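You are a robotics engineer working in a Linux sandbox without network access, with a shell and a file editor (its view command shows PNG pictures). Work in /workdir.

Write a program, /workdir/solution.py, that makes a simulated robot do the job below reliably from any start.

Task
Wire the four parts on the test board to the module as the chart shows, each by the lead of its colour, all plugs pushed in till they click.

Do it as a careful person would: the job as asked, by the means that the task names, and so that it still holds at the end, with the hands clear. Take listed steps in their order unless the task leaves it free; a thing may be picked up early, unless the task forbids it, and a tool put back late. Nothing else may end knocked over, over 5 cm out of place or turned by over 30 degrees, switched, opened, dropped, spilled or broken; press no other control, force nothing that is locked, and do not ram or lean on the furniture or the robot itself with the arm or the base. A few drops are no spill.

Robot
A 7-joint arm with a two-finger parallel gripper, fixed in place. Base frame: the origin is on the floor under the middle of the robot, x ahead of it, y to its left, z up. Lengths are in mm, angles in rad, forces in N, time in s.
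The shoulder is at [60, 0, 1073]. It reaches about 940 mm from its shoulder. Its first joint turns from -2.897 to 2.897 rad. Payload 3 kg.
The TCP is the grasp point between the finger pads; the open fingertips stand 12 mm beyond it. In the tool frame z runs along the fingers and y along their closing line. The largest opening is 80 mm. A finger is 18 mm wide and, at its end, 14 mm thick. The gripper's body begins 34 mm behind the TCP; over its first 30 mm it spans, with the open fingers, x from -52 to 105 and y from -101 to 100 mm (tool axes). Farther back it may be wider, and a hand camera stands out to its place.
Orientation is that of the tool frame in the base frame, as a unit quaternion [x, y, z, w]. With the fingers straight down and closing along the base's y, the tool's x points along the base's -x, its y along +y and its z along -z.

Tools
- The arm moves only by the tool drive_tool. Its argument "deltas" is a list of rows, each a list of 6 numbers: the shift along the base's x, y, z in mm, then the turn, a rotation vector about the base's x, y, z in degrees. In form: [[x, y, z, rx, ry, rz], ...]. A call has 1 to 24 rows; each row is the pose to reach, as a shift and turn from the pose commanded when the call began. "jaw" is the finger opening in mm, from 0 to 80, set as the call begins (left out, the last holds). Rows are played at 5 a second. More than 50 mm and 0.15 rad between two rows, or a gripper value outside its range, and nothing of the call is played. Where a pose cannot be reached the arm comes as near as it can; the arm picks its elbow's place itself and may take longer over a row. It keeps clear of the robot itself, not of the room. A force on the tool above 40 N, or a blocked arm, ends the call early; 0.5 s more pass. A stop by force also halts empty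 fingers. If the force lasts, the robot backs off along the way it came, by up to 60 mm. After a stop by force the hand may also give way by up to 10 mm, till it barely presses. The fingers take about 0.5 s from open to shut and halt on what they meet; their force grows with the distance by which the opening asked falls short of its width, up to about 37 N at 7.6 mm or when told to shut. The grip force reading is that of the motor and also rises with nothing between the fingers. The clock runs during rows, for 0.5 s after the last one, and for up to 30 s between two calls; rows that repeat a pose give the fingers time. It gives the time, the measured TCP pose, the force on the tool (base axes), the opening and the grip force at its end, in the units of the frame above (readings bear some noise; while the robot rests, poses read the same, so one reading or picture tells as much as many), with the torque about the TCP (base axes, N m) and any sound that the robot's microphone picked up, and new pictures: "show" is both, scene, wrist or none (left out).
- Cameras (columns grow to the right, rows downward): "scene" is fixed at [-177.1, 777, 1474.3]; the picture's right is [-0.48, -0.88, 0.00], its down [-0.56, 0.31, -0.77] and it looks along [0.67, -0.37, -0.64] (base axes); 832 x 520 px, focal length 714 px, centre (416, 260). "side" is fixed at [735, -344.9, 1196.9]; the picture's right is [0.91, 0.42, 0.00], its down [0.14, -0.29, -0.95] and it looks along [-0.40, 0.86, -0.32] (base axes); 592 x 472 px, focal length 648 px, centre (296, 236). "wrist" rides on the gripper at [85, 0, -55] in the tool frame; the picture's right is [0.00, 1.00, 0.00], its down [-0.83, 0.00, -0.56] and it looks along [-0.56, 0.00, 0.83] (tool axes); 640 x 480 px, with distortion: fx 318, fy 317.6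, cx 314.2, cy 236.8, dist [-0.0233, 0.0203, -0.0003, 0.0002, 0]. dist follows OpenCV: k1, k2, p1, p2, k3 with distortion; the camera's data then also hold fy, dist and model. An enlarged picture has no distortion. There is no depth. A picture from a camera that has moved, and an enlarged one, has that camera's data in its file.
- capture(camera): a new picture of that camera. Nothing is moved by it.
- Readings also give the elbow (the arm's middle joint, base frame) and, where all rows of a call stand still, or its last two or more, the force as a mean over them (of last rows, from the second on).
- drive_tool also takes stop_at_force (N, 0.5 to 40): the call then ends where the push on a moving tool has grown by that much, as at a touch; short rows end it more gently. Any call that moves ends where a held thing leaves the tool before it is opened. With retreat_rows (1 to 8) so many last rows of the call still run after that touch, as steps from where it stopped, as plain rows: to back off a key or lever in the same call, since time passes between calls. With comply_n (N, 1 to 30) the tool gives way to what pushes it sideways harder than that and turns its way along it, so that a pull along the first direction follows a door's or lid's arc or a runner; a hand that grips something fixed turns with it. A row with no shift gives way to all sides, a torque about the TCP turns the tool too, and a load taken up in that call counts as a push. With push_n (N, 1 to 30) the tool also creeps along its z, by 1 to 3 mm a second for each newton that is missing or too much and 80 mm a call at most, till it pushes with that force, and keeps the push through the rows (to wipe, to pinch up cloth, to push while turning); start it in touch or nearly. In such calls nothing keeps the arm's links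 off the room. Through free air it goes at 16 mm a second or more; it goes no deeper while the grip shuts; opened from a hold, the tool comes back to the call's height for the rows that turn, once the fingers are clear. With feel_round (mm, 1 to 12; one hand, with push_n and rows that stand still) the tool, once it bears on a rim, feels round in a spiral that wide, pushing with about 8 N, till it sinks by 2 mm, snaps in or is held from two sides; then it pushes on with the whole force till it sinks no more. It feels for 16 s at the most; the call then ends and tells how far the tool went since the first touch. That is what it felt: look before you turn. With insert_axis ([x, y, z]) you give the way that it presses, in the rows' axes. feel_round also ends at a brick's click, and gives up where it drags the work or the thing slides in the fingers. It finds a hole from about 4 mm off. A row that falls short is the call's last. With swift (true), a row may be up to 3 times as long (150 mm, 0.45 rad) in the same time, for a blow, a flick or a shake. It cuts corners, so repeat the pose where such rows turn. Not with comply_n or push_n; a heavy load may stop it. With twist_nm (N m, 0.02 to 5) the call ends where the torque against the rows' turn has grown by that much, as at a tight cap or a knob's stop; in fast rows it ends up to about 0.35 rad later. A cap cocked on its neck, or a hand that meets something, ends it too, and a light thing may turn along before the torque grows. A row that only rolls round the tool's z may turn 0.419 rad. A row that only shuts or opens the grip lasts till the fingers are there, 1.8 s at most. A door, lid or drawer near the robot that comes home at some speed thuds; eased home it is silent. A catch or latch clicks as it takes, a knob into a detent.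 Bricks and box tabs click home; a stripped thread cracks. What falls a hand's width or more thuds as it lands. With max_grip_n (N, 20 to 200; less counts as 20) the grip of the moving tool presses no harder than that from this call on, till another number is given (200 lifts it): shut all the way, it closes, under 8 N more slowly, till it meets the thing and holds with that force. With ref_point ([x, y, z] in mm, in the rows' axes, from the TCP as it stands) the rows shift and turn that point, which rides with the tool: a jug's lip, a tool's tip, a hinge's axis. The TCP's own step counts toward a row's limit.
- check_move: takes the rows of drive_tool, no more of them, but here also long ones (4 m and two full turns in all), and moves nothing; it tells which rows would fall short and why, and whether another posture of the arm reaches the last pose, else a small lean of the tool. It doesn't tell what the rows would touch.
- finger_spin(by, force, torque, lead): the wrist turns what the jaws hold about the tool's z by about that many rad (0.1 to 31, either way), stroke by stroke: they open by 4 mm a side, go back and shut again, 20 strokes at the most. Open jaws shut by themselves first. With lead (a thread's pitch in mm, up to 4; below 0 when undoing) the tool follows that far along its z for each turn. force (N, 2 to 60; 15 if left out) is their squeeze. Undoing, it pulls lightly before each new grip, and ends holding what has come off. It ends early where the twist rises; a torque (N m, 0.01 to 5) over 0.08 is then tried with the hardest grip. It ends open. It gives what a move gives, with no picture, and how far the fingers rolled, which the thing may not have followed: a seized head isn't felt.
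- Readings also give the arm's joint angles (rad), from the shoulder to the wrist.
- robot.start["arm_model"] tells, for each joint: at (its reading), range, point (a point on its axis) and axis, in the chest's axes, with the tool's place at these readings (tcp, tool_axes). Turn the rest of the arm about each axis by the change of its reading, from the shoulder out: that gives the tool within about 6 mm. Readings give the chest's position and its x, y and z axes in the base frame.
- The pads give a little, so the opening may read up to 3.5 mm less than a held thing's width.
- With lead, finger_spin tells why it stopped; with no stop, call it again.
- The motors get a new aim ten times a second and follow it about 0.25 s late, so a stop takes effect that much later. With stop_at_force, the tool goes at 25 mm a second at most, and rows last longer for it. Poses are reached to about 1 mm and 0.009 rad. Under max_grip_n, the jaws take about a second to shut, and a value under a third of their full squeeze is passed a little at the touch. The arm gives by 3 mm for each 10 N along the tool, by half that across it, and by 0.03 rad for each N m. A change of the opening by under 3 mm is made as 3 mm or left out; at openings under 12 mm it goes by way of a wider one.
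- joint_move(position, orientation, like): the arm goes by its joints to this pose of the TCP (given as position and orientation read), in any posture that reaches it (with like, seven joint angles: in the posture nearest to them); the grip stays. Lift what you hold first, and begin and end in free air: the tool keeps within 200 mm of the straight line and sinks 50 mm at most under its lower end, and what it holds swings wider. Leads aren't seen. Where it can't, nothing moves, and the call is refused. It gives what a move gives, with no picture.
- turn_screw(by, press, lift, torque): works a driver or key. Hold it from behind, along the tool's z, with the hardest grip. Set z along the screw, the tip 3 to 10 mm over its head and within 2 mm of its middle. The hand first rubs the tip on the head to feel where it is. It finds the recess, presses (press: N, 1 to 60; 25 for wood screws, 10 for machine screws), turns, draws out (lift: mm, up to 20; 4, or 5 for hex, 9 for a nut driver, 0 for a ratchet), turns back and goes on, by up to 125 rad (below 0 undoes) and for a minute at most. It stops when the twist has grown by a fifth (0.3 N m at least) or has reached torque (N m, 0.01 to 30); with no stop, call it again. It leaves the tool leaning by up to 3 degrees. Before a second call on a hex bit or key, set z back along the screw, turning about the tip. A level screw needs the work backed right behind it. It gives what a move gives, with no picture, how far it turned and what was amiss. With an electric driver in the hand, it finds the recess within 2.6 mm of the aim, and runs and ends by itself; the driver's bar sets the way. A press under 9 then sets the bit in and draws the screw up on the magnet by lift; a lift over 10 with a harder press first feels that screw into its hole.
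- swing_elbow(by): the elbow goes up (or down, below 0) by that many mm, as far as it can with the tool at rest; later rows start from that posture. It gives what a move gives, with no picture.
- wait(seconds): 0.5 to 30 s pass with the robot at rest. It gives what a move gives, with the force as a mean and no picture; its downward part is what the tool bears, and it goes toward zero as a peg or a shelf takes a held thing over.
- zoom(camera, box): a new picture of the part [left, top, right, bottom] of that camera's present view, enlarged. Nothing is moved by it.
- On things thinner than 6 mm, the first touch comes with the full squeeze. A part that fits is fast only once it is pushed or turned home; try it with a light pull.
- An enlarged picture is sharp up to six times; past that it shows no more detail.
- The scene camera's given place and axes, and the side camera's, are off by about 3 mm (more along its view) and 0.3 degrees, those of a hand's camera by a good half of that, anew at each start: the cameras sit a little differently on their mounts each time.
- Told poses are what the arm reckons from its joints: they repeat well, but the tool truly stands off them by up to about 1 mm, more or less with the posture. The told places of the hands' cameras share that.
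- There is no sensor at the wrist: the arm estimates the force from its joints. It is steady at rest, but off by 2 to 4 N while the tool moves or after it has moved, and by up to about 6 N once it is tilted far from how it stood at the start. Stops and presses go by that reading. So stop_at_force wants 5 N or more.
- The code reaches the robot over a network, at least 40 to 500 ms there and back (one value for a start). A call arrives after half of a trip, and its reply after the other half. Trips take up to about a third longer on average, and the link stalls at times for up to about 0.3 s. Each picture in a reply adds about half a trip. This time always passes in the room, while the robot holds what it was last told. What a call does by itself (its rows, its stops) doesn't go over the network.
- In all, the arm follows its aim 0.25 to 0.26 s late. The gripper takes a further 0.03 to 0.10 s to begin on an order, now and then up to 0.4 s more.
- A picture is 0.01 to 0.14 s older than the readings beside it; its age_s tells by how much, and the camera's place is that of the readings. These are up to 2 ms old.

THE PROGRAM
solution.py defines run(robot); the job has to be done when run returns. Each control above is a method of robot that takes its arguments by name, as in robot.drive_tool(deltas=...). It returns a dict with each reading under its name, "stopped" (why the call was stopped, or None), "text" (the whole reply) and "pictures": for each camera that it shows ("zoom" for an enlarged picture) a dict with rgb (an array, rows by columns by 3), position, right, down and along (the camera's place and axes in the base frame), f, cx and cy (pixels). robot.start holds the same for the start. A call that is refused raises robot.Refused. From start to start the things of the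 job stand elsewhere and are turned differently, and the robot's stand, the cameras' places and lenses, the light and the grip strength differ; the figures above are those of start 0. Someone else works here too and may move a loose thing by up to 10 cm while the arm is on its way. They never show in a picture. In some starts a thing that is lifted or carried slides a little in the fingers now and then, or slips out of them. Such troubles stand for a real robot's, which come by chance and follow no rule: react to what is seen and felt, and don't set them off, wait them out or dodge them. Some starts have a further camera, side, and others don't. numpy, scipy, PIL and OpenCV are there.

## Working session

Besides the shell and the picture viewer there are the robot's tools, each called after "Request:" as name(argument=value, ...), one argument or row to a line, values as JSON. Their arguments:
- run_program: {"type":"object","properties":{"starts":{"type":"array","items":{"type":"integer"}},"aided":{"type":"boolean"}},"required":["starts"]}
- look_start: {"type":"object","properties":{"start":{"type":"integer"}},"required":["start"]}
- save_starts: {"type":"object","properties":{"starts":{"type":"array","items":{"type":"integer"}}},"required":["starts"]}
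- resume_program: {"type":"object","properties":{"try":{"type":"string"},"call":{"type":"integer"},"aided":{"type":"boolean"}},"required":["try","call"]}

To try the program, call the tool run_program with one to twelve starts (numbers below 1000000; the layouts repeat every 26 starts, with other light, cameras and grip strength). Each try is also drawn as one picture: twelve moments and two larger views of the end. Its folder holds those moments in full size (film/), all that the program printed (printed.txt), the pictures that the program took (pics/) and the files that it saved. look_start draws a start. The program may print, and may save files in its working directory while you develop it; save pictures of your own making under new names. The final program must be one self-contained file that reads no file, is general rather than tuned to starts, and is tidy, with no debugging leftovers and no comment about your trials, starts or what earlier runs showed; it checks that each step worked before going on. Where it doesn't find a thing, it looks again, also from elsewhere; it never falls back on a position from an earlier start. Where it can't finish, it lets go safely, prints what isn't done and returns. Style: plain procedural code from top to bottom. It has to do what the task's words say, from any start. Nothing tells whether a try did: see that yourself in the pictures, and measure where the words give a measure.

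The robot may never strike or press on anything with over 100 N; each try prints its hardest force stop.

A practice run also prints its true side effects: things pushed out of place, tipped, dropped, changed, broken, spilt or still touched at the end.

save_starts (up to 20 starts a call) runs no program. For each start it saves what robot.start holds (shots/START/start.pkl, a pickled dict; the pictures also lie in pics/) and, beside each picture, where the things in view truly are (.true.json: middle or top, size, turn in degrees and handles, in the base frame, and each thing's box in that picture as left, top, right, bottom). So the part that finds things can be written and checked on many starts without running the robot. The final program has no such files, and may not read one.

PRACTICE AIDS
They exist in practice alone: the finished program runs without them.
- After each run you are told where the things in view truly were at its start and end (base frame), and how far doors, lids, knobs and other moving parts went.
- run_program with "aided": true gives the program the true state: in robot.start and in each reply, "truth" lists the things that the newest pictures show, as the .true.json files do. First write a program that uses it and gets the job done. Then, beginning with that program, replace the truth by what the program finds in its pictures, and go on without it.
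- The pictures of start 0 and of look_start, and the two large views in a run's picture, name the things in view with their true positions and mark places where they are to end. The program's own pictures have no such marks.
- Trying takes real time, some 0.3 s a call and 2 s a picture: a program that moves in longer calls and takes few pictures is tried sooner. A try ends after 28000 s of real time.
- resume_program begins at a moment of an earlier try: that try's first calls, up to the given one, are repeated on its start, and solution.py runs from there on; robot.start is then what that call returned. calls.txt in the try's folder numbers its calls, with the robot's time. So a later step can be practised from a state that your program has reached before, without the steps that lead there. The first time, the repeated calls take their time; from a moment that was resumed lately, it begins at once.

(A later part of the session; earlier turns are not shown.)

Request:
run_program(
  starts=[210,211,212,213,214,215,216,217,218,219,220,221],
)

```text
start 210: the program ran to its end; ended at 439 s after 271 calls; force stops 0; side effects: none; picture: runs/073_start210/film.png
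truly, at the start (base frame, mm): red lead middle [387.0, 535.0, 743.0]; red plug middle [483.0, 483.0, 747.0], turned -130.0 degrees; red plug middle [450.0, 445.0, 747.0], turned -132.0 degrees; blue lead middle [481.0, 220.0, 743.0]; blue plug middle [481.0, 329.0, 747.0], turned 13.0 degrees; blue plug middle [433.0, 318.0, 747.0], turned 13.0 degrees; yellow lead middle [299.0, 606.0, 744.0]; yellow plug middle [331.0, 508.0, 747.0], turned -177.0 degrees; yellow plug middle [302.0, 495.0, 747.0], turned -167.0 degrees; green lead middle [623.0, 263.0, 743.0]; green plug middle [598.0, 369.0, 747.0], turned 27.0 degrees; green plug middle [553.0, 346.0, 747.0], turned 27.0 degrees
truly, at the end (base frame, mm): red lead middle [418.0, 547.0, 763.0]; red plug middle [397.0, 687.0, 782.0], turned -45.0 degrees; red plug middle [563.0, 522.0, 782.0], turned -45.0 degrees; blue lead middle [481.0, 475.0, 765.0]; blue plug middle [622.0, 463.0, 782.0], turned -45.0 degrees; blue plug middle [468.0, 617.0, 782.0], turned -45.0 degrees; yellow lead middle [546.0, 411.0, 763.0]; yellow plug middle [533.0, 552.0, 782.0], turned -45.0 degrees; yellow plug middle [687.0, 398.0, 782.0], turned -46.0 degrees; green lead middle [614.0, 349.0, 761.0]; green plug middle [758.0, 327.0, 782.0], turned -46.0 degrees; green plug middle [592.0, 492.0, 782.0], turned -45.0 degrees; wiring chart middle [779.0, 651.0, 873.0], turned -43.0 degrees
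Trying again: the fingers did not get down to the plug
Done: all plugs are in their sockets.

start 211: the program ran to its end; ended at 283 s after 201 calls; force stops 0; side effects: none; picture: runs/073_start211/film.png
truly, at the start (base frame, mm): red lead middle [386.0, 554.0, 743.0]; red plug middle [488.0, 515.0, 747.0], turned -124.0 degrees; red plug middle [460.0, 474.0, 747.0], turned -124.0 degrees; blue lead middle [586.0, 169.0, 743.0]; blue plug middle [539.0, 267.0, 747.0], turned 39.0 degrees; blue plug middle [500.0, 236.0, 747.0], turned 39.0 degrees; yellow lead middle [337.0, 427.0, 743.0]; yellow plug middle [431.0, 371.0, 747.0], turned -134.0 degrees; yellow plug middle [396.0, 335.0, 747.0], turned -134.0 degrees; green lead middle [652.0, 292.0, 743.0]; green plug middle [599.0, 387.0, 747.0], turned 43.0 degrees; green plug middle [562.0, 353.0, 747.0], turned 43.0 degrees
truly, at the end (base frame, mm): red lead middle [452.0, 511.0, 761.0]; red plug middle [432.0, 652.0, 782.0], turned -45.0 degrees; red plug middle [598.0, 487.0, 782.0], turned -45.0 degrees; blue lead middle [519.0, 439.0, 765.0]; blue plug middle [657.0, 427.0, 782.0], turned -45.0 degrees; blue plug middle [503.0, 581.0, 782.0], turned -45.0 degrees; yellow lead middle [581.0, 375.0, 767.0]; yellow plug middle [568.0, 516.0, 782.0], turned -45.0 degrees; yellow plug middle [723.0, 362.0, 782.0], turned -45.0 degrees; green lead middle [661.0, 313.0, 768.0]; green plug middle [793.0, 292.0, 782.0], turned -45.0 degrees; green plug middle [628.0, 457.0, 782.0], turned 135.0 degrees; wiring chart middle [763.0, 719.0, 873.0], turned -42.0 degrees
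Done: all plugs are in their sockets.

start 212: the program ran to its end; ended at 337 s after 204 calls; force stops 0; side effects: none; picture: runs/073_start212/film.png
truly, at the start (base frame, mm): red lead middle [347.0, 544.0, 744.0]; red plug middle [433.0, 477.0, 747.0], turned -141.0 degrees; red plug middle [394.0, 445.0, 747.0], turned -142.0 degrees; blue lead middle [569.0, 180.0, 743.0]; blue plug middle [492.0, 258.0, 747.0], turned 58.0 degrees; blue plug middle [465.0, 215.0, 747.0], turned 58.0 degrees; yellow lead middle [363.0, 461.0, 743.0]; yellow plug middle [445.0, 389.0, 747.0], turned -147.0 degrees; yellow plug middle [404.0, 360.0, 747.0], turned -145.0 degrees; green lead middle [603.0, 280.0, 743.0]; green plug middle [534.0, 364.0, 747.0], turned 53.0 degrees; green plug middle [504.0, 324.0, 747.0], turned 53.0 degrees
truly, at the end (base frame, mm): red lead middle [384.0, 526.0, 768.0]; red plug middle [362.0, 652.0, 782.0], turned -45.0 degrees; red plug middle [527.0, 487.0, 782.0], turned 135.0 degrees; blue lead middle [446.0, 440.0, 765.0]; blue plug middle [587.0, 427.0, 782.0], turned -45.0 degrees; blue plug middle [432.0, 582.0, 782.0], turned -45.0 degrees; yellow lead middle [510.0, 378.0, 763.0]; yellow plug middle [498.0, 516.0, 782.0], turned -45.0 degrees; yellow plug middle [652.0, 362.0, 782.0], turned -45.0 degrees; green lead middle [606.0, 318.0, 765.0]; green plug middle [723.0, 291.0, 782.0], turned -45.0 degrees; green plug middle [557.0, 457.0, 782.0], turned -45.0 degrees; wiring chart middle [714.0, 711.0, 873.0], turned -44.0 degrees
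Done: all plugs are in their sockets.

start 213: the program ran to its end; ended at 307 s after 220 calls; force stops 0; side effects: none; picture: runs/073_start213/film.png
truly, at the start (base frame, mm): red lead middle [354.0, 525.0, 743.0]; red plug middle [448.0, 469.0, 747.0], turned -135.0 degrees; red plug middle [413.0, 433.0, 747.0], turned -135.0 degrees; blue lead middle [458.0, 197.0, 743.0]; blue plug middle [417.0, 298.0, 747.0], turned 35.0 degrees; blue plug middle [376.0, 269.0, 747.0], turned 35.0 degrees; yellow lead middle [236.0, 464.0, 743.0]; yellow plug middle [334.0, 417.0, 747.0], turned -129.0 degrees; yellow plug middle [303.0, 378.0, 747.0], turned -129.0 degrees; green lead middle [563.0, 314.0, 743.0]; green plug middle [515.0, 412.0, 747.0], turned 40.0 degrees; green plug middle [476.0, 380.0, 747.0], turned 40.0 degrees
truly, at the end (base frame, mm): red lead middle [344.0, 564.0, 762.0]; red plug middle [326.0, 688.0, 782.0], turned -45.0 degrees; red plug middle [492.0, 522.0, 782.0], turned -45.0 degrees; blue lead middle [412.0, 473.0, 770.0]; blue plug middle [551.0, 463.0, 782.0], turned -45.0 degrees; blue plug middle [397.0, 617.0, 782.0], turned -45.0 degrees; yellow lead middle [475.0, 411.0, 762.0]; yellow plug middle [462.0, 552.0, 782.0], turned -45.0 degrees; yellow plug middle [616.0, 397.0, 782.0], turned -45.0 degrees; green lead middle [554.0, 348.0, 768.0]; green plug middle [687.0, 327.0, 782.0], turned -45.0 degrees; green plug middle [522.0, 492.0, 782.0], turned 135.0 degrees; wiring chart middle [694.0, 714.0, 873.0], turned -48.0 degrees
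Done: all plugs are in their sockets.

start 214: the program ran to its end; ended at 332 s after 209 calls; force stops 0; side effects: none; picture: runs/073_start214/film.png
truly, at the start (base frame, mm): red lead middle [340.0, 559.0, 743.0]; red plug middle [431.0, 498.0, 747.0], turned -137.0 degrees; red plug middle [394.0, 464.0, 747.0], turned -137.0 degrees; blue lead middle [586.0, 168.0, 743.0]; blue plug middle [504.0, 239.0, 747.0], turned 62.0 degrees; blue plug middle [480.0, 196.0, 747.0], turned 62.0 degrees; yellow lead middle [338.0, 420.0, 743.0]; yellow plug middle [407.0, 336.0, 747.0], turned -154.0 degrees; yellow plug middle [363.0, 314.0, 747.0], turned -154.0 degrees; green lead middle [610.0, 282.0, 743.0]; green plug middle [549.0, 373.0, 747.0], turned 47.0 degrees; green plug middle [515.0, 336.0, 747.0], turned 47.0 degrees
truly, at the end (base frame, mm): red lead middle [382.0, 517.0, 768.0]; red plug middle [362.0, 652.0, 782.0], turned -45.0 degrees; red plug middle [527.0, 487.0, 782.0], turned 135.0 degrees; blue lead middle [448.0, 438.0, 767.0]; blue plug middle [587.0, 427.0, 782.0], turned -45.0 degrees; blue plug middle [432.0, 581.0, 782.0], turned -45.0 degrees; yellow lead middle [508.0, 377.0, 770.0]; yellow plug middle [498.0, 516.0, 782.0], turned -45.0 degrees; yellow plug middle [652.0, 362.0, 782.0], turned -45.0 degrees; green lead middle [590.0, 313.0, 768.0]; green plug middle [723.0, 292.0, 782.0], turned -45.0 degrees; green plug middle [557.0, 457.0, 782.0], turned 135.0 degrees; wiring chart middle [736.0, 597.0, 873.0], turned -45.0 degrees
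Done: all plugs are in their sockets.

start 215: the program ran to its end; ended at 296 s after 203 calls; force stops 0; side effects: none; picture: runs/073_start215/film.png
truly, at the start (base frame, mm): red lead middle [322.0, 600.0, 743.0]; red plug middle [416.0, 544.0, 747.0], turned -134.0 degrees; red plug middle [382.0, 508.0, 747.0], turned -134.0 degrees; blue lead middle [434.0, 255.0, 743.0]; blue plug middle [437.0, 364.0, 747.0], turned 11.0 degrees; blue plug middle [388.0, 355.0, 747.0], turned 11.0 degrees; yellow lead middle [267.0, 506.0, 743.0]; yellow plug middle [351.0, 437.0, 747.0], turned -143.0 degrees; yellow plug middle [312.0, 407.0, 747.0], turned -143.0 degrees; green lead middle [573.0, 388.0, 743.0]; green plug middle [514.0, 480.0, 747.0], turned 46.0 degrees; green plug middle [479.0, 444.0, 747.0], turned 46.0 degrees
truly, at the end (base frame, mm): red lead middle [347.0, 623.0, 768.0]; red plug middle [327.0, 758.0, 782.0], turned -45.0 degrees; red plug middle [492.0, 593.0, 782.0], turned 135.0 degrees; blue lead middle [412.0, 544.0, 768.0]; blue plug middle [552.0, 533.0, 782.0], turned -45.0 degrees; blue plug middle [397.0, 687.0, 782.0], turned -45.0 degrees; yellow lead middle [473.0, 483.0, 771.0]; yellow plug middle [462.0, 622.0, 782.0], turned -45.0 degrees; yellow plug middle [617.0, 468.0, 782.0], turned -45.0 degrees; green lead middle [555.0, 419.0, 768.0]; green plug middle [687.0, 397.0, 782.0], turned -45.0 degrees; green plug middle [522.0, 563.0, 782.0], turned 135.0 degrees; wiring chart middle [743.0, 738.0, 873.0], turned -51.0 degrees
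Done: all plugs are in their sockets.

start 216: the program ran to its end; ended at 295 s after 209 calls; force stops 0; side effects: none; picture: runs/073_start216/film.png
truly, at the start (base frame, mm): red lead middle [313.0, 557.0, 744.0]; red plug middle [420.0, 537.0, 747.0], turned -116.0 degrees; red plug middle [399.0, 490.0, 747.0], turned -114.0 degrees; blue lead middle [523.0, 266.0, 743.0]; blue plug middle [460.0, 356.0, 747.0], turned 48.0 degrees; blue plug middle [427.0, 318.0, 747.0], turned 48.0 degrees; yellow lead middle [290.0, 567.0, 745.0]; yellow plug middle [344.0, 472.0, 747.0], turned -158.0 degrees; yellow plug middle [298.0, 460.0, 747.0], turned -161.0 degrees; green lead middle [613.0, 342.0, 743.0]; green plug middle [562.0, 438.0, 747.0], turned 41.0 degrees; green plug middle [524.0, 405.0, 747.0], turned 41.0 degrees
truly, at the end (base frame, mm): red lead middle [458.0, 545.0, 778.0]; red plug middle [397.0, 687.0, 782.0], turned -44.0 degrees; red plug middle [563.0, 522.0, 782.0], turned -45.0 degrees; blue lead middle [496.0, 470.0, 776.0]; blue plug middle [622.0, 463.0, 782.0], turned -45.0 degrees; blue plug middle [468.0, 617.0, 782.0], turned -45.0 degrees; yellow lead middle [559.0, 459.0, 780.0]; yellow plug middle [533.0, 552.0, 782.0], turned -45.0 degrees; yellow plug middle [687.0, 398.0, 782.0], turned -46.0 degrees; green lead middle [629.0, 348.0, 767.0]; green plug middle [758.0, 327.0, 782.0], turned -45.0 degrees; green plug middle [592.0, 492.0, 782.0], turned 135.0 degrees; wiring chart middle [804.0, 653.0, 873.0], turned -55.0 degrees
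Done: all plugs are in their sockets.

start 217: the program ran to its end; ended at 311 s after 206 calls; force stops 0; side effects: none; picture: runs/073_start217/film.png
truly, at the start (base frame, mm): red lead middle [252.0, 575.0, 743.0]; red plug middle [355.0, 539.0, 747.0], turned -122.0 degrees; red plug middle [328.0, 497.0, 747.0], turned -122.0 degrees; blue lead middle [507.0, 301.0, 743.0]; blue plug middle [405.0, 338.0, 747.0], turned 83.0 degrees; blue plug middle [399.0, 288.0, 747.0], turned 83.0 degrees; yellow lead middle [247.0, 461.0, 743.0]; yellow plug middle [351.0, 427.0, 747.0], turned -121.0 degrees; yellow plug middle [325.0, 384.0, 747.0], turned -121.0 degrees; green lead middle [483.0, 417.0, 743.0]; green plug middle [419.0, 505.0, 747.0], turned 49.0 degrees; green plug middle [387.0, 467.0, 747.0], turned 49.0 degrees
truly, at the end (base frame, mm): red lead middle [312.0, 580.0, 761.0]; red plug middle [291.0, 723.0, 782.0], turned -45.0 degrees; red plug middle [456.0, 557.0, 782.0], turned -45.0 degrees; blue lead middle [375.0, 511.0, 764.0]; blue plug middle [516.0, 498.0, 782.0], turned -45.0 degrees; blue plug middle [362.0, 652.0, 782.0], turned -45.0 degrees; yellow lead middle [440.0, 447.0, 762.0]; yellow plug middle [427.0, 587.0, 782.0], turned -45.0 degrees; yellow plug middle [581.0, 433.0, 782.0], turned -45.0 degrees; green lead middle [540.0, 396.0, 761.0]; green plug middle [652.0, 362.0, 782.0], turned -45.0 degrees; green plug middle [486.0, 528.0, 782.0], turned -45.0 degrees; wiring chart middle [707.0, 715.0, 873.0], turned -42.0 degrees
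Done: all plugs are in their sockets.

start 218: the program ran to its end; ended at 297 s after 208 calls; force stops 0; side effects: none; picture: runs/073_start218/film.png
truly, at the start (base frame, mm): red lead middle [281.0, 496.0, 743.0]; red plug middle [385.0, 463.0, 747.0], turned -121.0 degrees; red plug middle [359.0, 420.0, 747.0], turned -121.0 degrees; blue lead middle [457.0, 121.0, 743.0]; blue plug middle [427.0, 225.0, 747.0], turned 29.0 degrees; blue plug middle [383.0, 201.0, 747.0], turned 29.0 degrees; yellow lead middle [190.0, 437.0, 743.0]; yellow plug middle [297.0, 418.0, 747.0], turned -113.0 degrees; yellow plug middle [278.0, 372.0, 747.0], turned -113.0 degrees; green lead middle [504.0, 293.0, 743.0]; green plug middle [445.0, 384.0, 747.0], turned 46.0 degrees; green plug middle [410.0, 348.0, 747.0], turned 46.0 degrees
truly, at the end (base frame, mm): red lead middle [347.0, 475.0, 761.0]; red plug middle [327.0, 617.0, 782.0], turned -45.0 degrees; red plug middle [492.0, 451.0, 782.0], turned -45.0 degrees; blue lead middle [412.0, 402.0, 770.0]; blue plug middle [552.0, 392.0, 782.0], turned -45.0 degrees; blue plug middle [397.0, 546.0, 782.0], turned -45.0 degrees; yellow lead middle [475.0, 341.0, 762.0]; yellow plug middle [462.0, 481.0, 782.0], turned -45.0 degrees; yellow plug middle [617.0, 327.0, 782.0], turned -45.0 degrees; green lead middle [554.0, 277.0, 768.0]; green plug middle [687.0, 256.0, 782.0], turned -45.0 degrees; green plug middle [522.0, 422.0, 782.0], turned 135.0 degrees; wiring chart middle [597.0, 679.0, 873.0], turned -40.0 degrees
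Done: all plugs are in their sockets.

start 219: the program ran to its end; ended at 318 s after 218 calls; force stops 0; side effects: none; picture: runs/073_start219/film.png
truly, at the start (base frame, mm): red lead middle [342.0, 618.0, 743.0]; red plug middle [428.0, 551.0, 747.0], turned -141.0 degrees; red plug middle [389.0, 520.0, 747.0], turned -141.0 degrees; blue lead middle [498.0, 366.0, 743.0]; blue plug middle [406.0, 424.0, 747.0], turned 71.0 degrees; blue plug middle [389.0, 377.0, 747.0], turned 71.0 degrees; yellow lead middle [281.0, 554.0, 743.0]; yellow plug middle [365.0, 484.0, 747.0], turned -143.0 degrees; yellow plug middle [325.0, 454.0, 747.0], turned -143.0 degrees; green lead middle [580.0, 410.0, 743.0]; green plug middle [494.0, 483.0, 747.0], turned 74.0 degrees; green plug middle [480.0, 435.0, 747.0], turned 74.0 degrees
truly, at the end (base frame, mm): red lead middle [361.0, 656.0, 760.0]; red plug middle [326.0, 758.0, 782.0], turned -45.0 degrees; red plug middle [492.0, 593.0, 782.0], turned 135.0 degrees; blue lead middle [410.0, 546.0, 764.0]; blue plug middle [551.0, 533.0, 782.0], turned -45.0 degrees; blue plug middle [397.0, 688.0, 782.0], turned -45.0 degrees; yellow lead middle [475.0, 483.0, 763.0]; yellow plug middle [462.0, 623.0, 782.0], turned -45.0 degrees; yellow plug middle [616.0, 468.0, 782.0], turned -45.0 degrees; green lead middle [567.0, 430.0, 766.0]; green plug middle [687.0, 398.0, 782.0], turned -45.0 degrees; green plug middle [521.0, 563.0, 782.0], turned -45.0 degrees; wiring chart middle [670.0, 762.0, 873.0], turned -46.0 degrees
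Trying again: the plug was lost or held back on the way
Done: all plugs are in their sockets.

start 220: the program ran to its end; ended at 293 s after 203 calls; force stops 0; side effects: none; picture: runs/073_start220/film.png
truly, at the start (base frame, mm): red lead middle [281.0, 610.0, 743.0]; red plug middle [386.0, 578.0, 747.0], turned -120.0 degrees; red plug middle [361.0, 535.0, 747.0], turned -120.0 degrees; blue lead middle [529.0, 323.0, 744.0]; blue plug middle [443.0, 389.0, 747.0], turned 67.0 degrees; blue plug middle [421.0, 343.0, 747.0], turned 66.0 degrees; yellow lead middle [189.0, 522.0, 743.0]; yellow plug middle [296.0, 496.0, 747.0], turned -117.0 degrees; yellow plug middle [273.0, 452.0, 747.0], turned -117.0 degrees; green lead middle [497.0, 401.0, 743.0]; green plug middle [466.0, 505.0, 747.0], turned 30.0 degrees; green plug middle [423.0, 480.0, 747.0], turned 30.0 degrees
truly, at the end (base frame, mm): red lead middle [348.0, 615.0, 761.0]; red plug middle [327.0, 758.0, 782.0], turned -44.0 degrees; red plug middle [492.0, 593.0, 782.0], turned -45.0 degrees; blue lead middle [411.0, 547.0, 762.0]; blue plug middle [552.0, 533.0, 782.0], turned -45.0 degrees; blue plug middle [397.0, 687.0, 782.0], turned -45.0 degrees; yellow lead middle [476.0, 481.0, 764.0]; yellow plug middle [462.0, 622.0, 782.0], turned -45.0 degrees; yellow plug middle [617.0, 468.0, 782.0], turned -45.0 degrees; green lead middle [545.0, 418.0, 762.0]; green plug middle [687.0, 397.0, 782.0], turned -45.0 degrees; green plug middle [522.0, 563.0, 782.0], turned -45.0 degrees; wiring chart middle [781.0, 678.0, 873.0], turned -54.0 degrees
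Done: all plugs are in their sockets.

start 221: the program ran to its end; ended at 359 s after 207 calls; force stops 0; side effects: none; picture: runs/073_start221/film.png
truly, at the start (base frame, mm): red lead middle [393.0, 590.0, 743.0]; red plug middle [474.0, 517.0, 747.0], turned -145.0 degrees; red plug middle [433.0, 488.0, 747.0], turned -145.0 degrees; blue lead middle [635.0, 236.0, 743.0]; blue plug middle [556.0, 311.0, 747.0], turned 59.0 degrees; blue plug middle [531.0, 268.0, 747.0], turned 59.0 degrees; yellow lead middle [333.0, 431.0, 743.0]; yellow plug middle [419.0, 364.0, 747.0], turned -141.0 degrees; yellow plug middle [380.0, 333.0, 747.0], turned -141.0 degrees; green lead middle [577.0, 361.0, 743.0]; green plug middle [517.0, 450.0, 747.0], turned 44.0 degrees; green plug middle [480.0, 415.0, 747.0], turned 44.0 degrees
truly, at the end (base frame, mm): red lead middle [426.0, 572.0, 765.0]; red plug middle [397.0, 687.0, 782.0], turned -45.0 degrees; red plug middle [563.0, 522.0, 782.0], turned -45.0 degrees; blue lead middle [485.0, 473.0, 765.0]; blue plug middle [622.0, 462.0, 782.0], turned -45.0 degrees; blue plug middle [468.0, 617.0, 782.0], turned -45.0 degrees; yellow lead middle [545.0, 410.0, 766.0]; yellow plug middle [533.0, 552.0, 782.0], turned -45.0 degrees; yellow plug middle [687.0, 397.0, 782.0], turned -45.0 degrees; green lead middle [625.0, 348.0, 768.0]; green plug middle [758.0, 327.0, 782.0], turned -45.0 degrees; green plug middle [592.0, 492.0, 782.0], turned 135.0 degrees; wiring chart middle [806.0, 636.0, 873.0], turned -42.0 degrees
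Done: all plugs are in their sockets.
```

View /workdir/runs/073_start216/film.png

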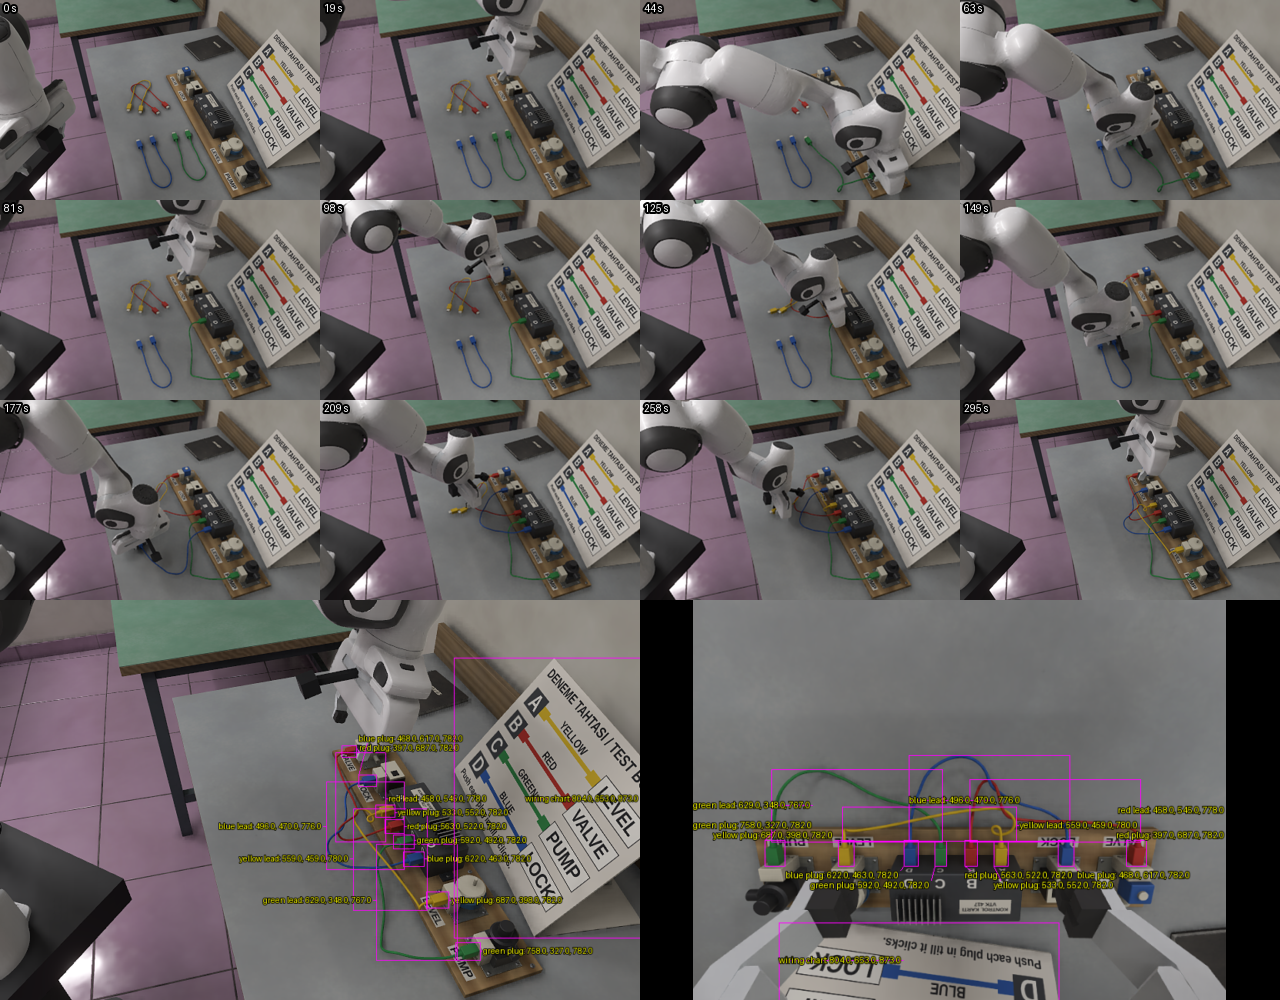

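Request:
run_program(
  starts=[222,223,224,225,226,227,228],
)

```text
start 222: the program ran to its end; ended at 409 s after 232 calls; force stops 0; side effects: none; picture: runs/074_start222/film.png
truly, at the start (base frame, mm): red lead middle [260.0, 649.0, 743.0]; red plug middle [342.0, 577.0, 747.0], turned -145.0 degrees; red plug middle [301.0, 548.0, 747.0], turned -145.0 degrees; blue lead middle [450.0, 270.0, 743.0]; blue plug middle [368.0, 342.0, 747.0], turned 62.0 degrees; blue plug middle [345.0, 298.0, 747.0], turned 62.0 degrees; yellow lead middle [171.0, 582.0, 743.0]; yellow plug middle [253.0, 510.0, 747.0], turned -145.0 degrees; yellow plug middle [212.0, 481.0, 747.0], turned -145.0 degrees; green lead middle [440.0, 413.0, 743.0]; green plug middle [402.0, 515.0, 747.0], turned 34.0 degrees; green plug middle [360.0, 487.0, 747.0], turned 34.0 degrees
truly, at the end (base frame, mm): red lead middle [315.0, 585.0, 764.0]; red plug middle [291.0, 723.0, 782.0], turned -44.0 degrees; red plug middle [457.0, 557.0, 782.0], turned -45.0 degrees; blue lead middle [375.0, 511.0, 764.0]; blue plug middle [516.0, 498.0, 782.0], turned -45.0 degrees; blue plug middle [362.0, 652.0, 782.0], turned -45.0 degrees; yellow lead middle [440.0, 447.0, 762.0]; yellow plug middle [427.0, 587.0, 782.0], turned -45.0 degrees; yellow plug middle [581.0, 433.0, 782.0], turned -45.0 degrees; green lead middle [510.0, 383.0, 761.0]; green plug middle [652.0, 362.0, 782.0], turned -45.0 degrees; green plug middle [487.0, 528.0, 782.0], turned -45.0 degrees
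Done: all plugs are in their sockets.

start 223: the program ran to its end; ended at 340 s after 221 calls; force stops 0; side effects: none; picture: runs/074_start223/film.png
truly, at the start (base frame, mm): red lead middle [276.0, 556.0, 743.0]; red plug middle [366.0, 491.0, 747.0], turned -147.0 degrees; red plug middle [324.0, 464.0, 747.0], turned -147.0 degrees; blue lead middle [485.0, 191.0, 743.0]; blue plug middle [406.0, 266.0, 747.0], turned 59.0 degrees; blue plug middle [381.0, 223.0, 747.0], turned 61.0 degrees; yellow lead middle [221.0, 354.0, 743.0]; yellow plug middle [330.0, 354.0, 747.0], turned -104.0 degrees; yellow plug middle [318.0, 305.0, 747.0], turned -104.0 degrees; green lead middle [505.0, 278.0, 743.0]; green plug middle [441.0, 364.0, 747.0], turned 46.0 degrees; green plug middle [408.0, 329.0, 747.0], turned 52.0 degrees
truly, at the end (base frame, mm): red lead middle [352.0, 473.0, 762.0]; red plug middle [326.0, 617.0, 782.0], turned -45.0 degrees; red plug middle [492.0, 451.0, 782.0], turned -45.0 degrees; blue lead middle [412.0, 402.0, 770.0]; blue plug middle [551.0, 392.0, 782.0], turned -45.0 degrees; blue plug middle [397.0, 546.0, 782.0], turned -45.0 degrees; yellow lead middle [476.0, 340.0, 764.0]; yellow plug middle [462.0, 481.0, 782.0], turned -45.0 degrees; yellow plug middle [616.0, 327.0, 782.0], turned -45.0 degrees; green lead middle [552.0, 277.0, 768.0]; green plug middle [687.0, 256.0, 782.0], turned -45.0 degrees; green plug middle [522.0, 421.0, 782.0], turned 135.0 degrees; wiring chart middle [642.0, 658.0, 873.0], turned -54.0 degrees
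Trying again: the plug was lost or held back on the way
Done: all plugs are in their sockets.

start 224: the program ran to its end; ended at 294 s after 203 calls; force stops 0; side effects: none; picture: runs/074_start224/film.png
truly, at the start (base frame, mm): red lead middle [413.0, 561.0, 743.0]; red plug middle [487.0, 480.0, 747.0], turned -151.0 degrees; red plug middle [443.0, 455.0, 747.0], turned -151.0 degrees; blue lead middle [567.0, 260.0, 743.0]; blue plug middle [483.0, 330.0, 747.0], turned 63.0 degrees; blue plug middle [461.0, 286.0, 747.0], turned 63.0 degrees; yellow lead middle [289.0, 376.0, 743.0]; yellow plug middle [398.0, 373.0, 747.0], turned -105.0 degrees; yellow plug middle [385.0, 324.0, 747.0], turned -105.0 degrees; green lead middle [628.0, 351.0, 743.0]; green plug middle [558.0, 435.0, 747.0], turned 53.0 degrees; green plug middle [528.0, 395.0, 747.0], turned 53.0 degrees
truly, at the end (base frame, mm): red lead middle [459.0, 533.0, 768.0]; red plug middle [433.0, 652.0, 782.0], turned -45.0 degrees; red plug middle [598.0, 486.0, 782.0], turned -45.0 degrees; blue lead middle [519.0, 439.0, 764.0]; blue plug middle [658.0, 427.0, 782.0], turned -45.0 degrees; blue plug middle [503.0, 581.0, 782.0], turned -45.0 degrees; yellow lead middle [581.0, 375.0, 766.0]; yellow plug middle [569.0, 516.0, 782.0], turned -45.0 degrees; yellow plug middle [723.0, 362.0, 782.0], turned -45.0 degrees; green lead middle [676.0, 320.0, 765.0]; green plug middle [794.0, 291.0, 782.0], turned -45.0 degrees; green plug middle [628.0, 457.0, 782.0], turned 135.0 degrees; wiring chart middle [867.0, 591.0, 873.0], turned -43.0 degrees
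Done: all plugs are in their sockets.

start 225: the program ran to its end; ended at 309 s after 212 calls; force stops 0; side effects: none; picture: runs/074_start225/film.png
truly, at the start (base frame, mm): red lead middle [279.0, 513.0, 743.0]; red plug middle [362.0, 442.0, 747.0], turned -144.0 degrees; red plug middle [321.0, 413.0, 747.0], turned -144.0 degrees; blue lead middle [475.0, 237.0, 745.0]; blue plug middle [392.0, 304.0, 747.0], turned 64.0 degrees; blue plug middle [366.0, 260.0, 747.0], turned 64.0 degrees; yellow lead middle [210.0, 416.0, 743.0]; yellow plug middle [304.0, 361.0, 747.0], turned -134.0 degrees; yellow plug middle [269.0, 325.0, 747.0], turned -134.0 degrees; green lead middle [518.0, 271.0, 743.0]; green plug middle [475.0, 372.0, 747.0], turned 36.0 degrees; green plug middle [436.0, 341.0, 747.0], turned 37.0 degrees
truly, at the end (base frame, mm): red lead middle [347.0, 480.0, 768.0]; red plug middle [327.0, 617.0, 782.0], turned -45.0 degrees; red plug middle [492.0, 451.0, 782.0], turned 135.0 degrees; blue lead middle [411.0, 405.0, 762.0]; blue plug middle [552.0, 392.0, 782.0], turned -45.0 degrees; blue plug middle [397.0, 546.0, 782.0], turned -45.0 degrees; yellow lead middle [473.0, 341.0, 770.0]; yellow plug middle [462.0, 481.0, 782.0], turned -45.0 degrees; yellow plug middle [617.0, 327.0, 782.0], turned -45.0 degrees; green lead middle [547.0, 275.0, 761.0]; green plug middle [687.0, 256.0, 782.0], turned -45.0 degrees; green plug middle [522.0, 421.0, 782.0], turned -45.0 degrees; wiring chart middle [598.0, 696.0, 873.0], turned -42.0 degrees
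Done: all plugs are in their sockets.

start 226: the program ran to its end; ended at 315 s after 206 calls; force stops 0; side effects: none; picture: runs/074_start226/film.png
truly, at the start (base frame, mm): red lead middle [317.0, 524.0, 745.0]; red plug middle [418.0, 496.0, 747.0], turned -111.0 degrees; red plug middle [400.0, 449.0, 747.0], turned -111.0 degrees; blue lead middle [479.0, 238.0, 743.0]; blue plug middle [397.0, 310.0, 747.0], turned 61.0 degrees; blue plug middle [373.0, 266.0, 747.0], turned 61.0 degrees; yellow lead middle [244.0, 542.0, 743.0]; yellow plug middle [323.0, 466.0, 747.0], turned -147.0 degrees; yellow plug middle [280.0, 439.0, 747.0], turned -147.0 degrees; green lead middle [571.0, 306.0, 743.0]; green plug middle [524.0, 405.0, 747.0], turned 39.0 degrees; green plug middle [485.0, 373.0, 747.0], turned 39.0 degrees
truly, at the end (base frame, mm): red lead middle [346.0, 547.0, 761.0]; red plug middle [327.0, 687.0, 782.0], turned -45.0 degrees; red plug middle [492.0, 522.0, 782.0], turned -45.0 degrees; blue lead middle [412.0, 473.0, 769.0]; blue plug middle [551.0, 463.0, 782.0], turned -45.0 degrees; blue plug middle [397.0, 617.0, 782.0], turned -45.0 degrees; yellow lead middle [475.0, 412.0, 763.0]; yellow plug middle [462.0, 552.0, 782.0], turned -45.0 degrees; yellow plug middle [617.0, 397.0, 782.0], turned -45.0 degrees; green lead middle [554.0, 348.0, 767.0]; green plug middle [687.0, 327.0, 782.0], turned -45.0 degrees; green plug middle [522.0, 492.0, 782.0], turned 135.0 degrees; wiring chart middle [737.0, 631.0, 873.0], turned -50.0 degrees
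Done: all plugs are in their sockets.

start 227: the program ran to its end; ended at 285 s after 202 calls; force stops 0; side effects: none; picture: runs/074_start227/film.png
truly, at the start (base frame, mm): red lead middle [314.0, 671.0, 743.0]; red plug middle [392.0, 595.0, 747.0], turned -147.0 degrees; red plug middle [350.0, 568.0, 747.0], turned -147.0 degrees; blue lead middle [485.0, 368.0, 743.0]; blue plug middle [413.0, 450.0, 747.0], turned 52.0 degrees; blue plug middle [384.0, 408.0, 747.0], turned 54.0 degrees; yellow lead middle [245.0, 586.0, 743.0]; yellow plug middle [325.0, 512.0, 747.0], turned -146.0 degrees; yellow plug middle [284.0, 484.0, 747.0], turned -146.0 degrees; green lead middle [515.0, 381.0, 745.0]; green plug middle [499.0, 487.0, 747.0], turned 20.0 degrees; green plug middle [452.0, 472.0, 747.0], turned 24.0 degrees
truly, at the end (base frame, mm): red lead middle [352.0, 640.0, 769.0]; red plug middle [327.0, 758.0, 782.0], turned -45.0 degrees; red plug middle [492.0, 592.0, 782.0], turned -45.0 degrees; blue lead middle [411.0, 547.0, 762.0]; blue plug middle [551.0, 533.0, 782.0], turned -45.0 degrees; blue plug middle [397.0, 687.0, 782.0], turned -45.0 degrees; yellow lead middle [475.0, 481.0, 763.0]; yellow plug middle [462.0, 622.0, 782.0], turned -45.0 degrees; yellow plug middle [617.0, 468.0, 782.0], turned -45.0 degrees; green lead middle [545.0, 418.0, 761.0]; green plug middle [687.0, 397.0, 782.0], turned -45.0 degrees; green plug middle [522.0, 563.0, 782.0], turned -45.0 degrees; wiring chart middle [621.0, 801.0, 873.0], turned -41.0 degrees
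Done: all plugs are in their sockets.

start 228: the program ran to its end; ended at 332 s after 218 calls; force stops 0; side effects: none; picture: runs/074_start228/film.png
truly, at the start (base frame, mm): red lead middle [373.0, 521.0, 743.0]; red plug middle [455.0, 449.0, 747.0], turned -144.0 degrees; red plug middle [415.0, 420.0, 747.0], turned -144.0 degrees; blue lead middle [557.0, 169.0, 743.0]; blue plug middle [488.0, 253.0, 747.0], turned 52.0 degrees; blue plug middle [457.0, 214.0, 747.0], turned 52.0 degrees; yellow lead middle [404.0, 396.0, 743.0]; yellow plug middle [506.0, 392.0, 747.0], turned -160.0 degrees; yellow plug middle [459.0, 375.0, 747.0], turned -160.0 degrees; green lead middle [640.0, 263.0, 743.0]; green plug middle [574.0, 354.0, 747.0], turned 57.0 degrees; green plug middle [547.0, 312.0, 747.0], turned 57.0 degrees
truly, at the end (base frame, mm): red lead middle [418.0, 477.0, 763.0]; red plug middle [397.0, 617.0, 782.0], turned -45.0 degrees; red plug middle [563.0, 451.0, 782.0], turned -45.0 degrees; blue lead middle [481.0, 405.0, 763.0]; blue plug middle [622.0, 392.0, 782.0], turned -45.0 degrees; blue plug middle [468.0, 546.0, 782.0], turned -45.0 degrees; yellow lead middle [566.0, 333.0, 762.0]; yellow plug middle [533.0, 481.0, 782.0], turned -45.0 degrees; yellow plug middle [687.0, 327.0, 782.0], turned -45.0 degrees; green lead middle [639.0, 288.0, 765.0]; green plug middle [758.0, 256.0, 782.0], turned -46.0 degrees; green plug middle [592.0, 422.0, 782.0], turned -45.0 degrees; wiring chart middle [789.0, 607.0, 873.0], turned -40.0 degrees
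Done: all plugs are in their sockets.
```

Request:
run_program(
  starts=[229,230,231,232,233,234,235],
)

```text
start 229: the program ran to its end; ended at 483 s after 344 calls; force stops 0; side effects: none; picture: runs/075_start229/film.png
truly, at the start (base frame, mm): red lead middle [236.0, 561.0, 744.0]; red plug middle [338.0, 518.0, 747.0], turned -124.0 degrees; red plug middle [306.0, 479.0, 747.0], turned -127.0 degrees; blue lead middle [295.0, 221.0, 743.0]; blue plug middle [289.0, 330.0, 747.0], turned 16.0 degrees; blue plug middle [241.0, 316.0, 747.0], turned 16.0 degrees; yellow lead middle [203.0, 495.0, 744.0]; yellow plug middle [280.0, 419.0, 747.0], turned -146.0 degrees; yellow plug middle [239.0, 392.0, 747.0], turned -148.0 degrees; green lead middle [407.0, 338.0, 743.0]; green plug middle [396.0, 446.0, 747.0], turned 19.0 degrees; green plug middle [349.0, 430.0, 747.0], turned 19.0 degrees
truly, at the end (base frame, mm): red lead middle [295.0, 545.0, 768.0]; red plug middle [256.0, 687.0, 782.0], turned -44.0 degrees; red plug middle [421.0, 522.0, 782.0], turned -45.0 degrees; blue lead middle [339.0, 474.0, 771.0]; blue plug middle [481.0, 463.0, 782.0], turned -45.0 degrees; blue plug middle [326.0, 617.0, 782.0], turned -45.0 degrees; yellow lead middle [396.0, 442.0, 774.0]; yellow plug middle [391.0, 552.0, 782.0], turned -45.0 degrees; yellow plug middle [546.0, 398.0, 782.0], turned -45.0 degrees; green lead middle [505.0, 365.0, 770.0]; green plug middle [617.0, 327.0, 782.0], turned 135.0 degrees; green plug middle [451.0, 491.0, 782.0], turned -41.0 degrees; wiring chart middle [596.0, 746.0, 873.0], turned -48.0 degrees
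Trying again: the plug was lost or held back on the way
Trying again: the plug was lost or held back on the way
Trying again: the fingers did not get down to the plug
Trying again: the fingers did not close on the plug's sides
Trying again: the green plug is not where it was seen
Done: all plugs are in their sockets.

start 230: the program ran to its end; ended at 314 s after 204 calls; force stops 0; side effects: none; picture: runs/075_start230/film.png
truly, at the start (base frame, mm): red lead middle [374.0, 609.0, 743.0]; red plug middle [463.0, 546.0, 747.0], turned -139.0 degrees; red plug middle [426.0, 512.0, 747.0], turned -139.0 degrees; blue lead middle [537.0, 263.0, 743.0]; blue plug middle [465.0, 344.0, 747.0], turned 54.0 degrees; blue plug middle [436.0, 304.0, 747.0], turned 54.0 degrees; yellow lead middle [341.0, 467.0, 743.0]; yellow plug middle [415.0, 387.0, 747.0], turned -150.0 degrees; yellow plug middle [372.0, 363.0, 747.0], turned -150.0 degrees; green lead middle [613.0, 351.0, 743.0]; green plug middle [533.0, 429.0, 747.0], turned 67.0 degrees; green plug middle [513.0, 382.0, 747.0], turned 67.0 degrees
truly, at the end (base frame, mm): red lead middle [395.0, 610.0, 764.0]; red plug middle [362.0, 723.0, 782.0], turned -45.0 degrees; red plug middle [527.0, 558.0, 782.0], turned -45.0 degrees; blue lead middle [446.0, 512.0, 762.0]; blue plug middle [587.0, 498.0, 782.0], turned -45.0 degrees; blue plug middle [432.0, 652.0, 782.0], turned -45.0 degrees; yellow lead middle [511.0, 446.0, 763.0]; yellow plug middle [497.0, 587.0, 782.0], turned -45.0 degrees; yellow plug middle [652.0, 433.0, 782.0], turned -45.0 degrees; green lead middle [605.0, 391.0, 765.0]; green plug middle [723.0, 362.0, 782.0], turned -45.0 degrees; green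 plug middle [557.0, 528.0, 782.0], turned -45.0 degrees; wiring chart middle [758.0, 687.0, 873.0], turned -38.0 degrees
Done: all plugs are in their sockets.

start 231: the program ran to its end; ended at 293 s after 202 calls; force stops 0; side effects: none; picture: runs/075_start231/film.png
truly, at the start (base frame, mm): red lead middle [445.0, 558.0, 748.0]; red plug middle [517.0, 476.0, 747.0], turned -156.0 degrees; red plug middle [472.0, 456.0, 747.0], turned -156.0 degrees; blue lead middle [586.0, 232.0, 743.0]; blue plug middle [506.0, 307.0, 747.0], turned 60.0 degrees; blue plug middle [481.0, 264.0, 747.0], turned 60.0 degrees; yellow lead middle [320.0, 547.0, 743.0]; yellow plug middle [385.0, 459.0, 747.0], turned -157.0 degrees; yellow plug middle [339.0, 440.0, 747.0], turned -157.0 degrees; green lead middle [642.0, 296.0, 743.0]; green plug middle [572.0, 380.0, 747.0], turned 53.0 degrees; green plug middle [542.0, 340.0, 747.0], turned 53.0 degrees
truly, at the end (base frame, mm): red lead middle [420.0, 563.0, 767.0]; red plug middle [397.0, 688.0, 782.0], turned -45.0 degrees; red plug middle [562.0, 522.0, 782.0], turned 135.0 degrees; blue lead middle [483.0, 473.0, 770.0]; blue plug middle [622.0, 463.0, 782.0], turned -45.0 degrees; blue plug middle [468.0, 617.0, 782.0], turned -45.0 degrees; yellow lead middle [543.0, 413.0, 768.0]; yellow plug middle [533.0, 552.0, 782.0], turned -45.0 degrees; yellow plug middle [687.0, 398.0, 782.0], turned -45.0 degrees; green lead middle [624.0, 349.0, 768.0]; green plug middle [758.0, 327.0, 782.0], turned -45.0 degrees; green plug middle [592.0, 492.0, 782.0], turned 135.0 degrees; wiring chart middle [718.0, 697.0, 873.0], turned -41.0 degrees
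Done: all plugs are in their sockets.

start 232: the program ran to its end; ended at 393 s after 256 calls; force stops 0; side effects: none; picture: runs/075_start232/film.png
truly, at the start (base frame, mm): red lead middle [364.0, 540.0, 743.0]; red plug middle [443.0, 460.0, 747.0], turned -156.0 degrees; red plug middle [397.0, 440.0, 747.0], turned -156.0 degrees; blue lead middle [492.0, 133.0, 743.0]; blue plug middle [494.0, 242.0, 747.0], turned 12.0 degrees; blue plug middle [445.0, 231.0, 747.0], turned 12.0 degrees; yellow lead middle [309.0, 419.0, 743.0]; yellow plug middle [395.0, 351.0, 747.0], turned -142.0 degrees; yellow plug middle [355.0, 320.0, 747.0], turned -142.0 degrees; green lead middle [544.0, 317.0, 743.0]; green plug middle [478.0, 404.0, 747.0], turned 50.0 degrees; green plug middle [446.0, 366.0, 747.0], turned 50.0 degrees
truly, at the end (base frame, mm): red lead middle [422.0, 477.0, 764.0]; red plug middle [397.0, 617.0, 782.0], turned -45.0 degrees; red plug middle [563.0, 451.0, 782.0], turned -45.0 degrees; blue lead middle [482.0, 403.0, 767.0]; blue plug middle [622.0, 392.0, 782.0], turned -45.0 degrees; blue plug middle [468.0, 546.0, 782.0], turned -45.0 degrees; yellow lead middle [546.0, 341.0, 762.0]; yellow plug middle [533.0, 481.0, 782.0], turned -45.0 degrees; yellow plug middle [687.0, 327.0, 782.0], turned -45.0 degrees; green lead middle [636.0, 280.0, 766.0]; green plug middle [758.0, 256.0, 782.0], turned -45.0 degrees; green plug middle [593.0, 421.0, 782.0], turned 135.0 degrees; wiring chart middle [765.0, 637.0, 873.0], turned -53.0 degrees
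Trying again: the plug is not seen in the fingers
Trying again: the green plug is not where it was seen
Done: all plugs are in their sockets.

start 233: the program ran to its end; ended at 288 s after 203 calls; force stops 0; side effects: none; picture: runs/075_start233/film.png
truly, at the start (base frame, mm): red lead middle [372.0, 631.0, 743.0]; red plug middle [443.0, 543.0, 747.0], turned -172.0 degrees; red plug middle [393.0, 536.0, 747.0], turned -172.0 degrees; blue lead middle [605.0, 197.0, 743.0]; blue plug middle [570.0, 300.0, 747.0], turned 32.0 degrees; blue plug middle [528.0, 274.0, 747.0], turned 31.0 degrees; yellow lead middle [313.0, 539.0, 743.0]; yellow plug middle [388.0, 460.0, 747.0], turned -150.0 degrees; yellow plug middle [345.0, 435.0, 747.0], turned -150.0 degrees; green lead middle [604.0, 377.0, 743.0]; green plug middle [543.0, 468.0, 747.0], turned 47.0 degrees; green plug middle [509.0, 431.0, 747.0], turned 47.0 degrees
truly, at the end (base frame, mm): red lead middle [425.0, 545.0, 763.0]; red plug middle [397.0, 687.0, 782.0], turned -45.0 degrees; red plug middle [563.0, 522.0, 782.0], turned -45.0 degrees; blue lead middle [482.0, 476.0, 762.0]; blue plug middle [622.0, 463.0, 782.0], turned -45.0 degrees; blue plug middle [468.0, 617.0, 782.0], turned -45.0 degrees; yellow lead middle [546.0, 411.0, 763.0]; yellow plug middle [533.0, 552.0, 782.0], turned -45.0 degrees; yellow plug middle [687.0, 398.0, 782.0], turned -45.0 degrees; green lead middle [644.0, 362.0, 763.0]; green plug middle [758.0, 327.0, 782.0], turned -45.0 degrees; green plug middle [592.0, 492.0, 782.0], turned -45.0 degrees; wiring chart middle [693.0, 760.0, 873.0], turned -38.0 degrees
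Done: all plugs are in their sockets.

start 234: the program ran to its end; ended at 388 s after 209 calls; force stops 0; side effects: none; picture: runs/075_start234/film.png
truly, at the start (base frame, mm): red lead middle [307.0, 546.0, 744.0]; red plug middle [411.0, 511.0, 747.0], turned -122.0 degrees; red plug middle [384.0, 469.0, 747.0], turned -122.0 degrees; blue lead middle [472.0, 282.0, 744.0]; blue plug middle [377.0, 335.0, 747.0], turned 71.0 degrees; blue plug middle [364.0, 288.0, 747.0], turned 74.0 degrees; yellow lead middle [243.0, 509.0, 744.0]; yellow plug middle [317.0, 429.0, 747.0], turned -152.0 degrees; yellow plug middle [274.0, 404.0, 747.0], turned -150.0 degrees; green lead middle [532.0, 302.0, 743.0]; green plug middle [490.0, 402.0, 747.0], turned 35.0 degrees; green plug middle [449.0, 372.0, 747.0], turned 38.0 degrees
truly, at the end (base frame, mm): red lead middle [312.0, 579.0, 763.0]; red plug middle [291.0, 723.0, 782.0], turned -44.0 degrees; red plug middle [457.0, 557.0, 782.0], turned -45.0 degrees; blue lead middle [426.0, 508.0, 780.0]; blue plug middle [516.0, 498.0, 782.0], turned -45.0 degrees; blue plug middle [362.0, 652.0, 782.0], turned -44.0 degrees; yellow lead middle [438.0, 457.0, 760.0]; yellow plug middle [427.0, 587.0, 782.0], turned -45.0 degrees; yellow plug middle [581.0, 433.0, 782.0], turned -45.0 degrees; green lead middle [522.0, 413.0, 777.0]; green plug middle [652.0, 362.0, 782.0], turned -46.0 degrees; green plug middle [487.0, 527.0, 782.0], turned 135.0 degrees; wiring chart middle [593.0, 806.0, 873.0], turned -37.0 degrees
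Done: all plugs are in their sockets.

start 235: the program ran to its end; ended at 382 s after 238 calls; force stops 0; side effects: none; picture: runs/075_start235/film.png
truly, at the start (base frame, mm): red lead middle [246.0, 537.0, 744.0]; red plug middle [355.0, 537.0, 747.0], turned -104.0 degrees; red plug middle [343.0, 489.0, 747.0], turned -103.0 degrees; blue lead middle [447.0, 274.0, 743.0]; blue plug middle [356.0, 335.0, 747.0], turned 69.0 degrees; blue plug middle [338.0, 288.0, 747.0], turned 69.0 degrees; yellow lead middle [228.0, 517.0, 745.0]; yellow plug middle [295.0, 431.0, 747.0], turned -153.0 degrees; yellow plug middle [251.0, 411.0, 747.0], turned -155.0 degrees; green lead middle [574.0, 327.0, 743.0]; green plug middle [484.0, 392.0, 747.0], turned 75.0 degrees; green plug middle [471.0, 344.0, 747.0], turned 75.0 degrees
truly, at the end (base frame, mm): red lead middle [348.0, 544.0, 761.0]; red plug middle [326.0, 688.0, 782.0], turned -45.0 degrees; red plug middle [492.0, 522.0, 782.0], turned -45.0 degrees; blue lead middle [412.0, 474.0, 768.0]; blue plug middle [551.0, 463.0, 782.0], turned -45.0 degrees; blue plug middle [397.0, 617.0, 782.0], turned -45.0 degrees; yellow lead middle [505.0, 440.0, 765.0]; yellow plug middle [462.0, 552.0, 782.0], turned -45.0 degrees; yellow plug middle [616.0, 398.0, 782.0], turned -45.0 degrees; green lead middle [558.0, 352.0, 770.0]; green plug middle [687.0, 327.0, 782.0], turned -45.0 degrees; green plug middle [522.0, 492.0, 782.0], turned 135.0 degrees; wiring chart middle [737.0, 645.0, 873.0], turned -55.0 degrees
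Trying again: the plug was lost or held back on the way
Trying again: the plug was lost or held back on the way
Done: all plugs are in their sockets.
```

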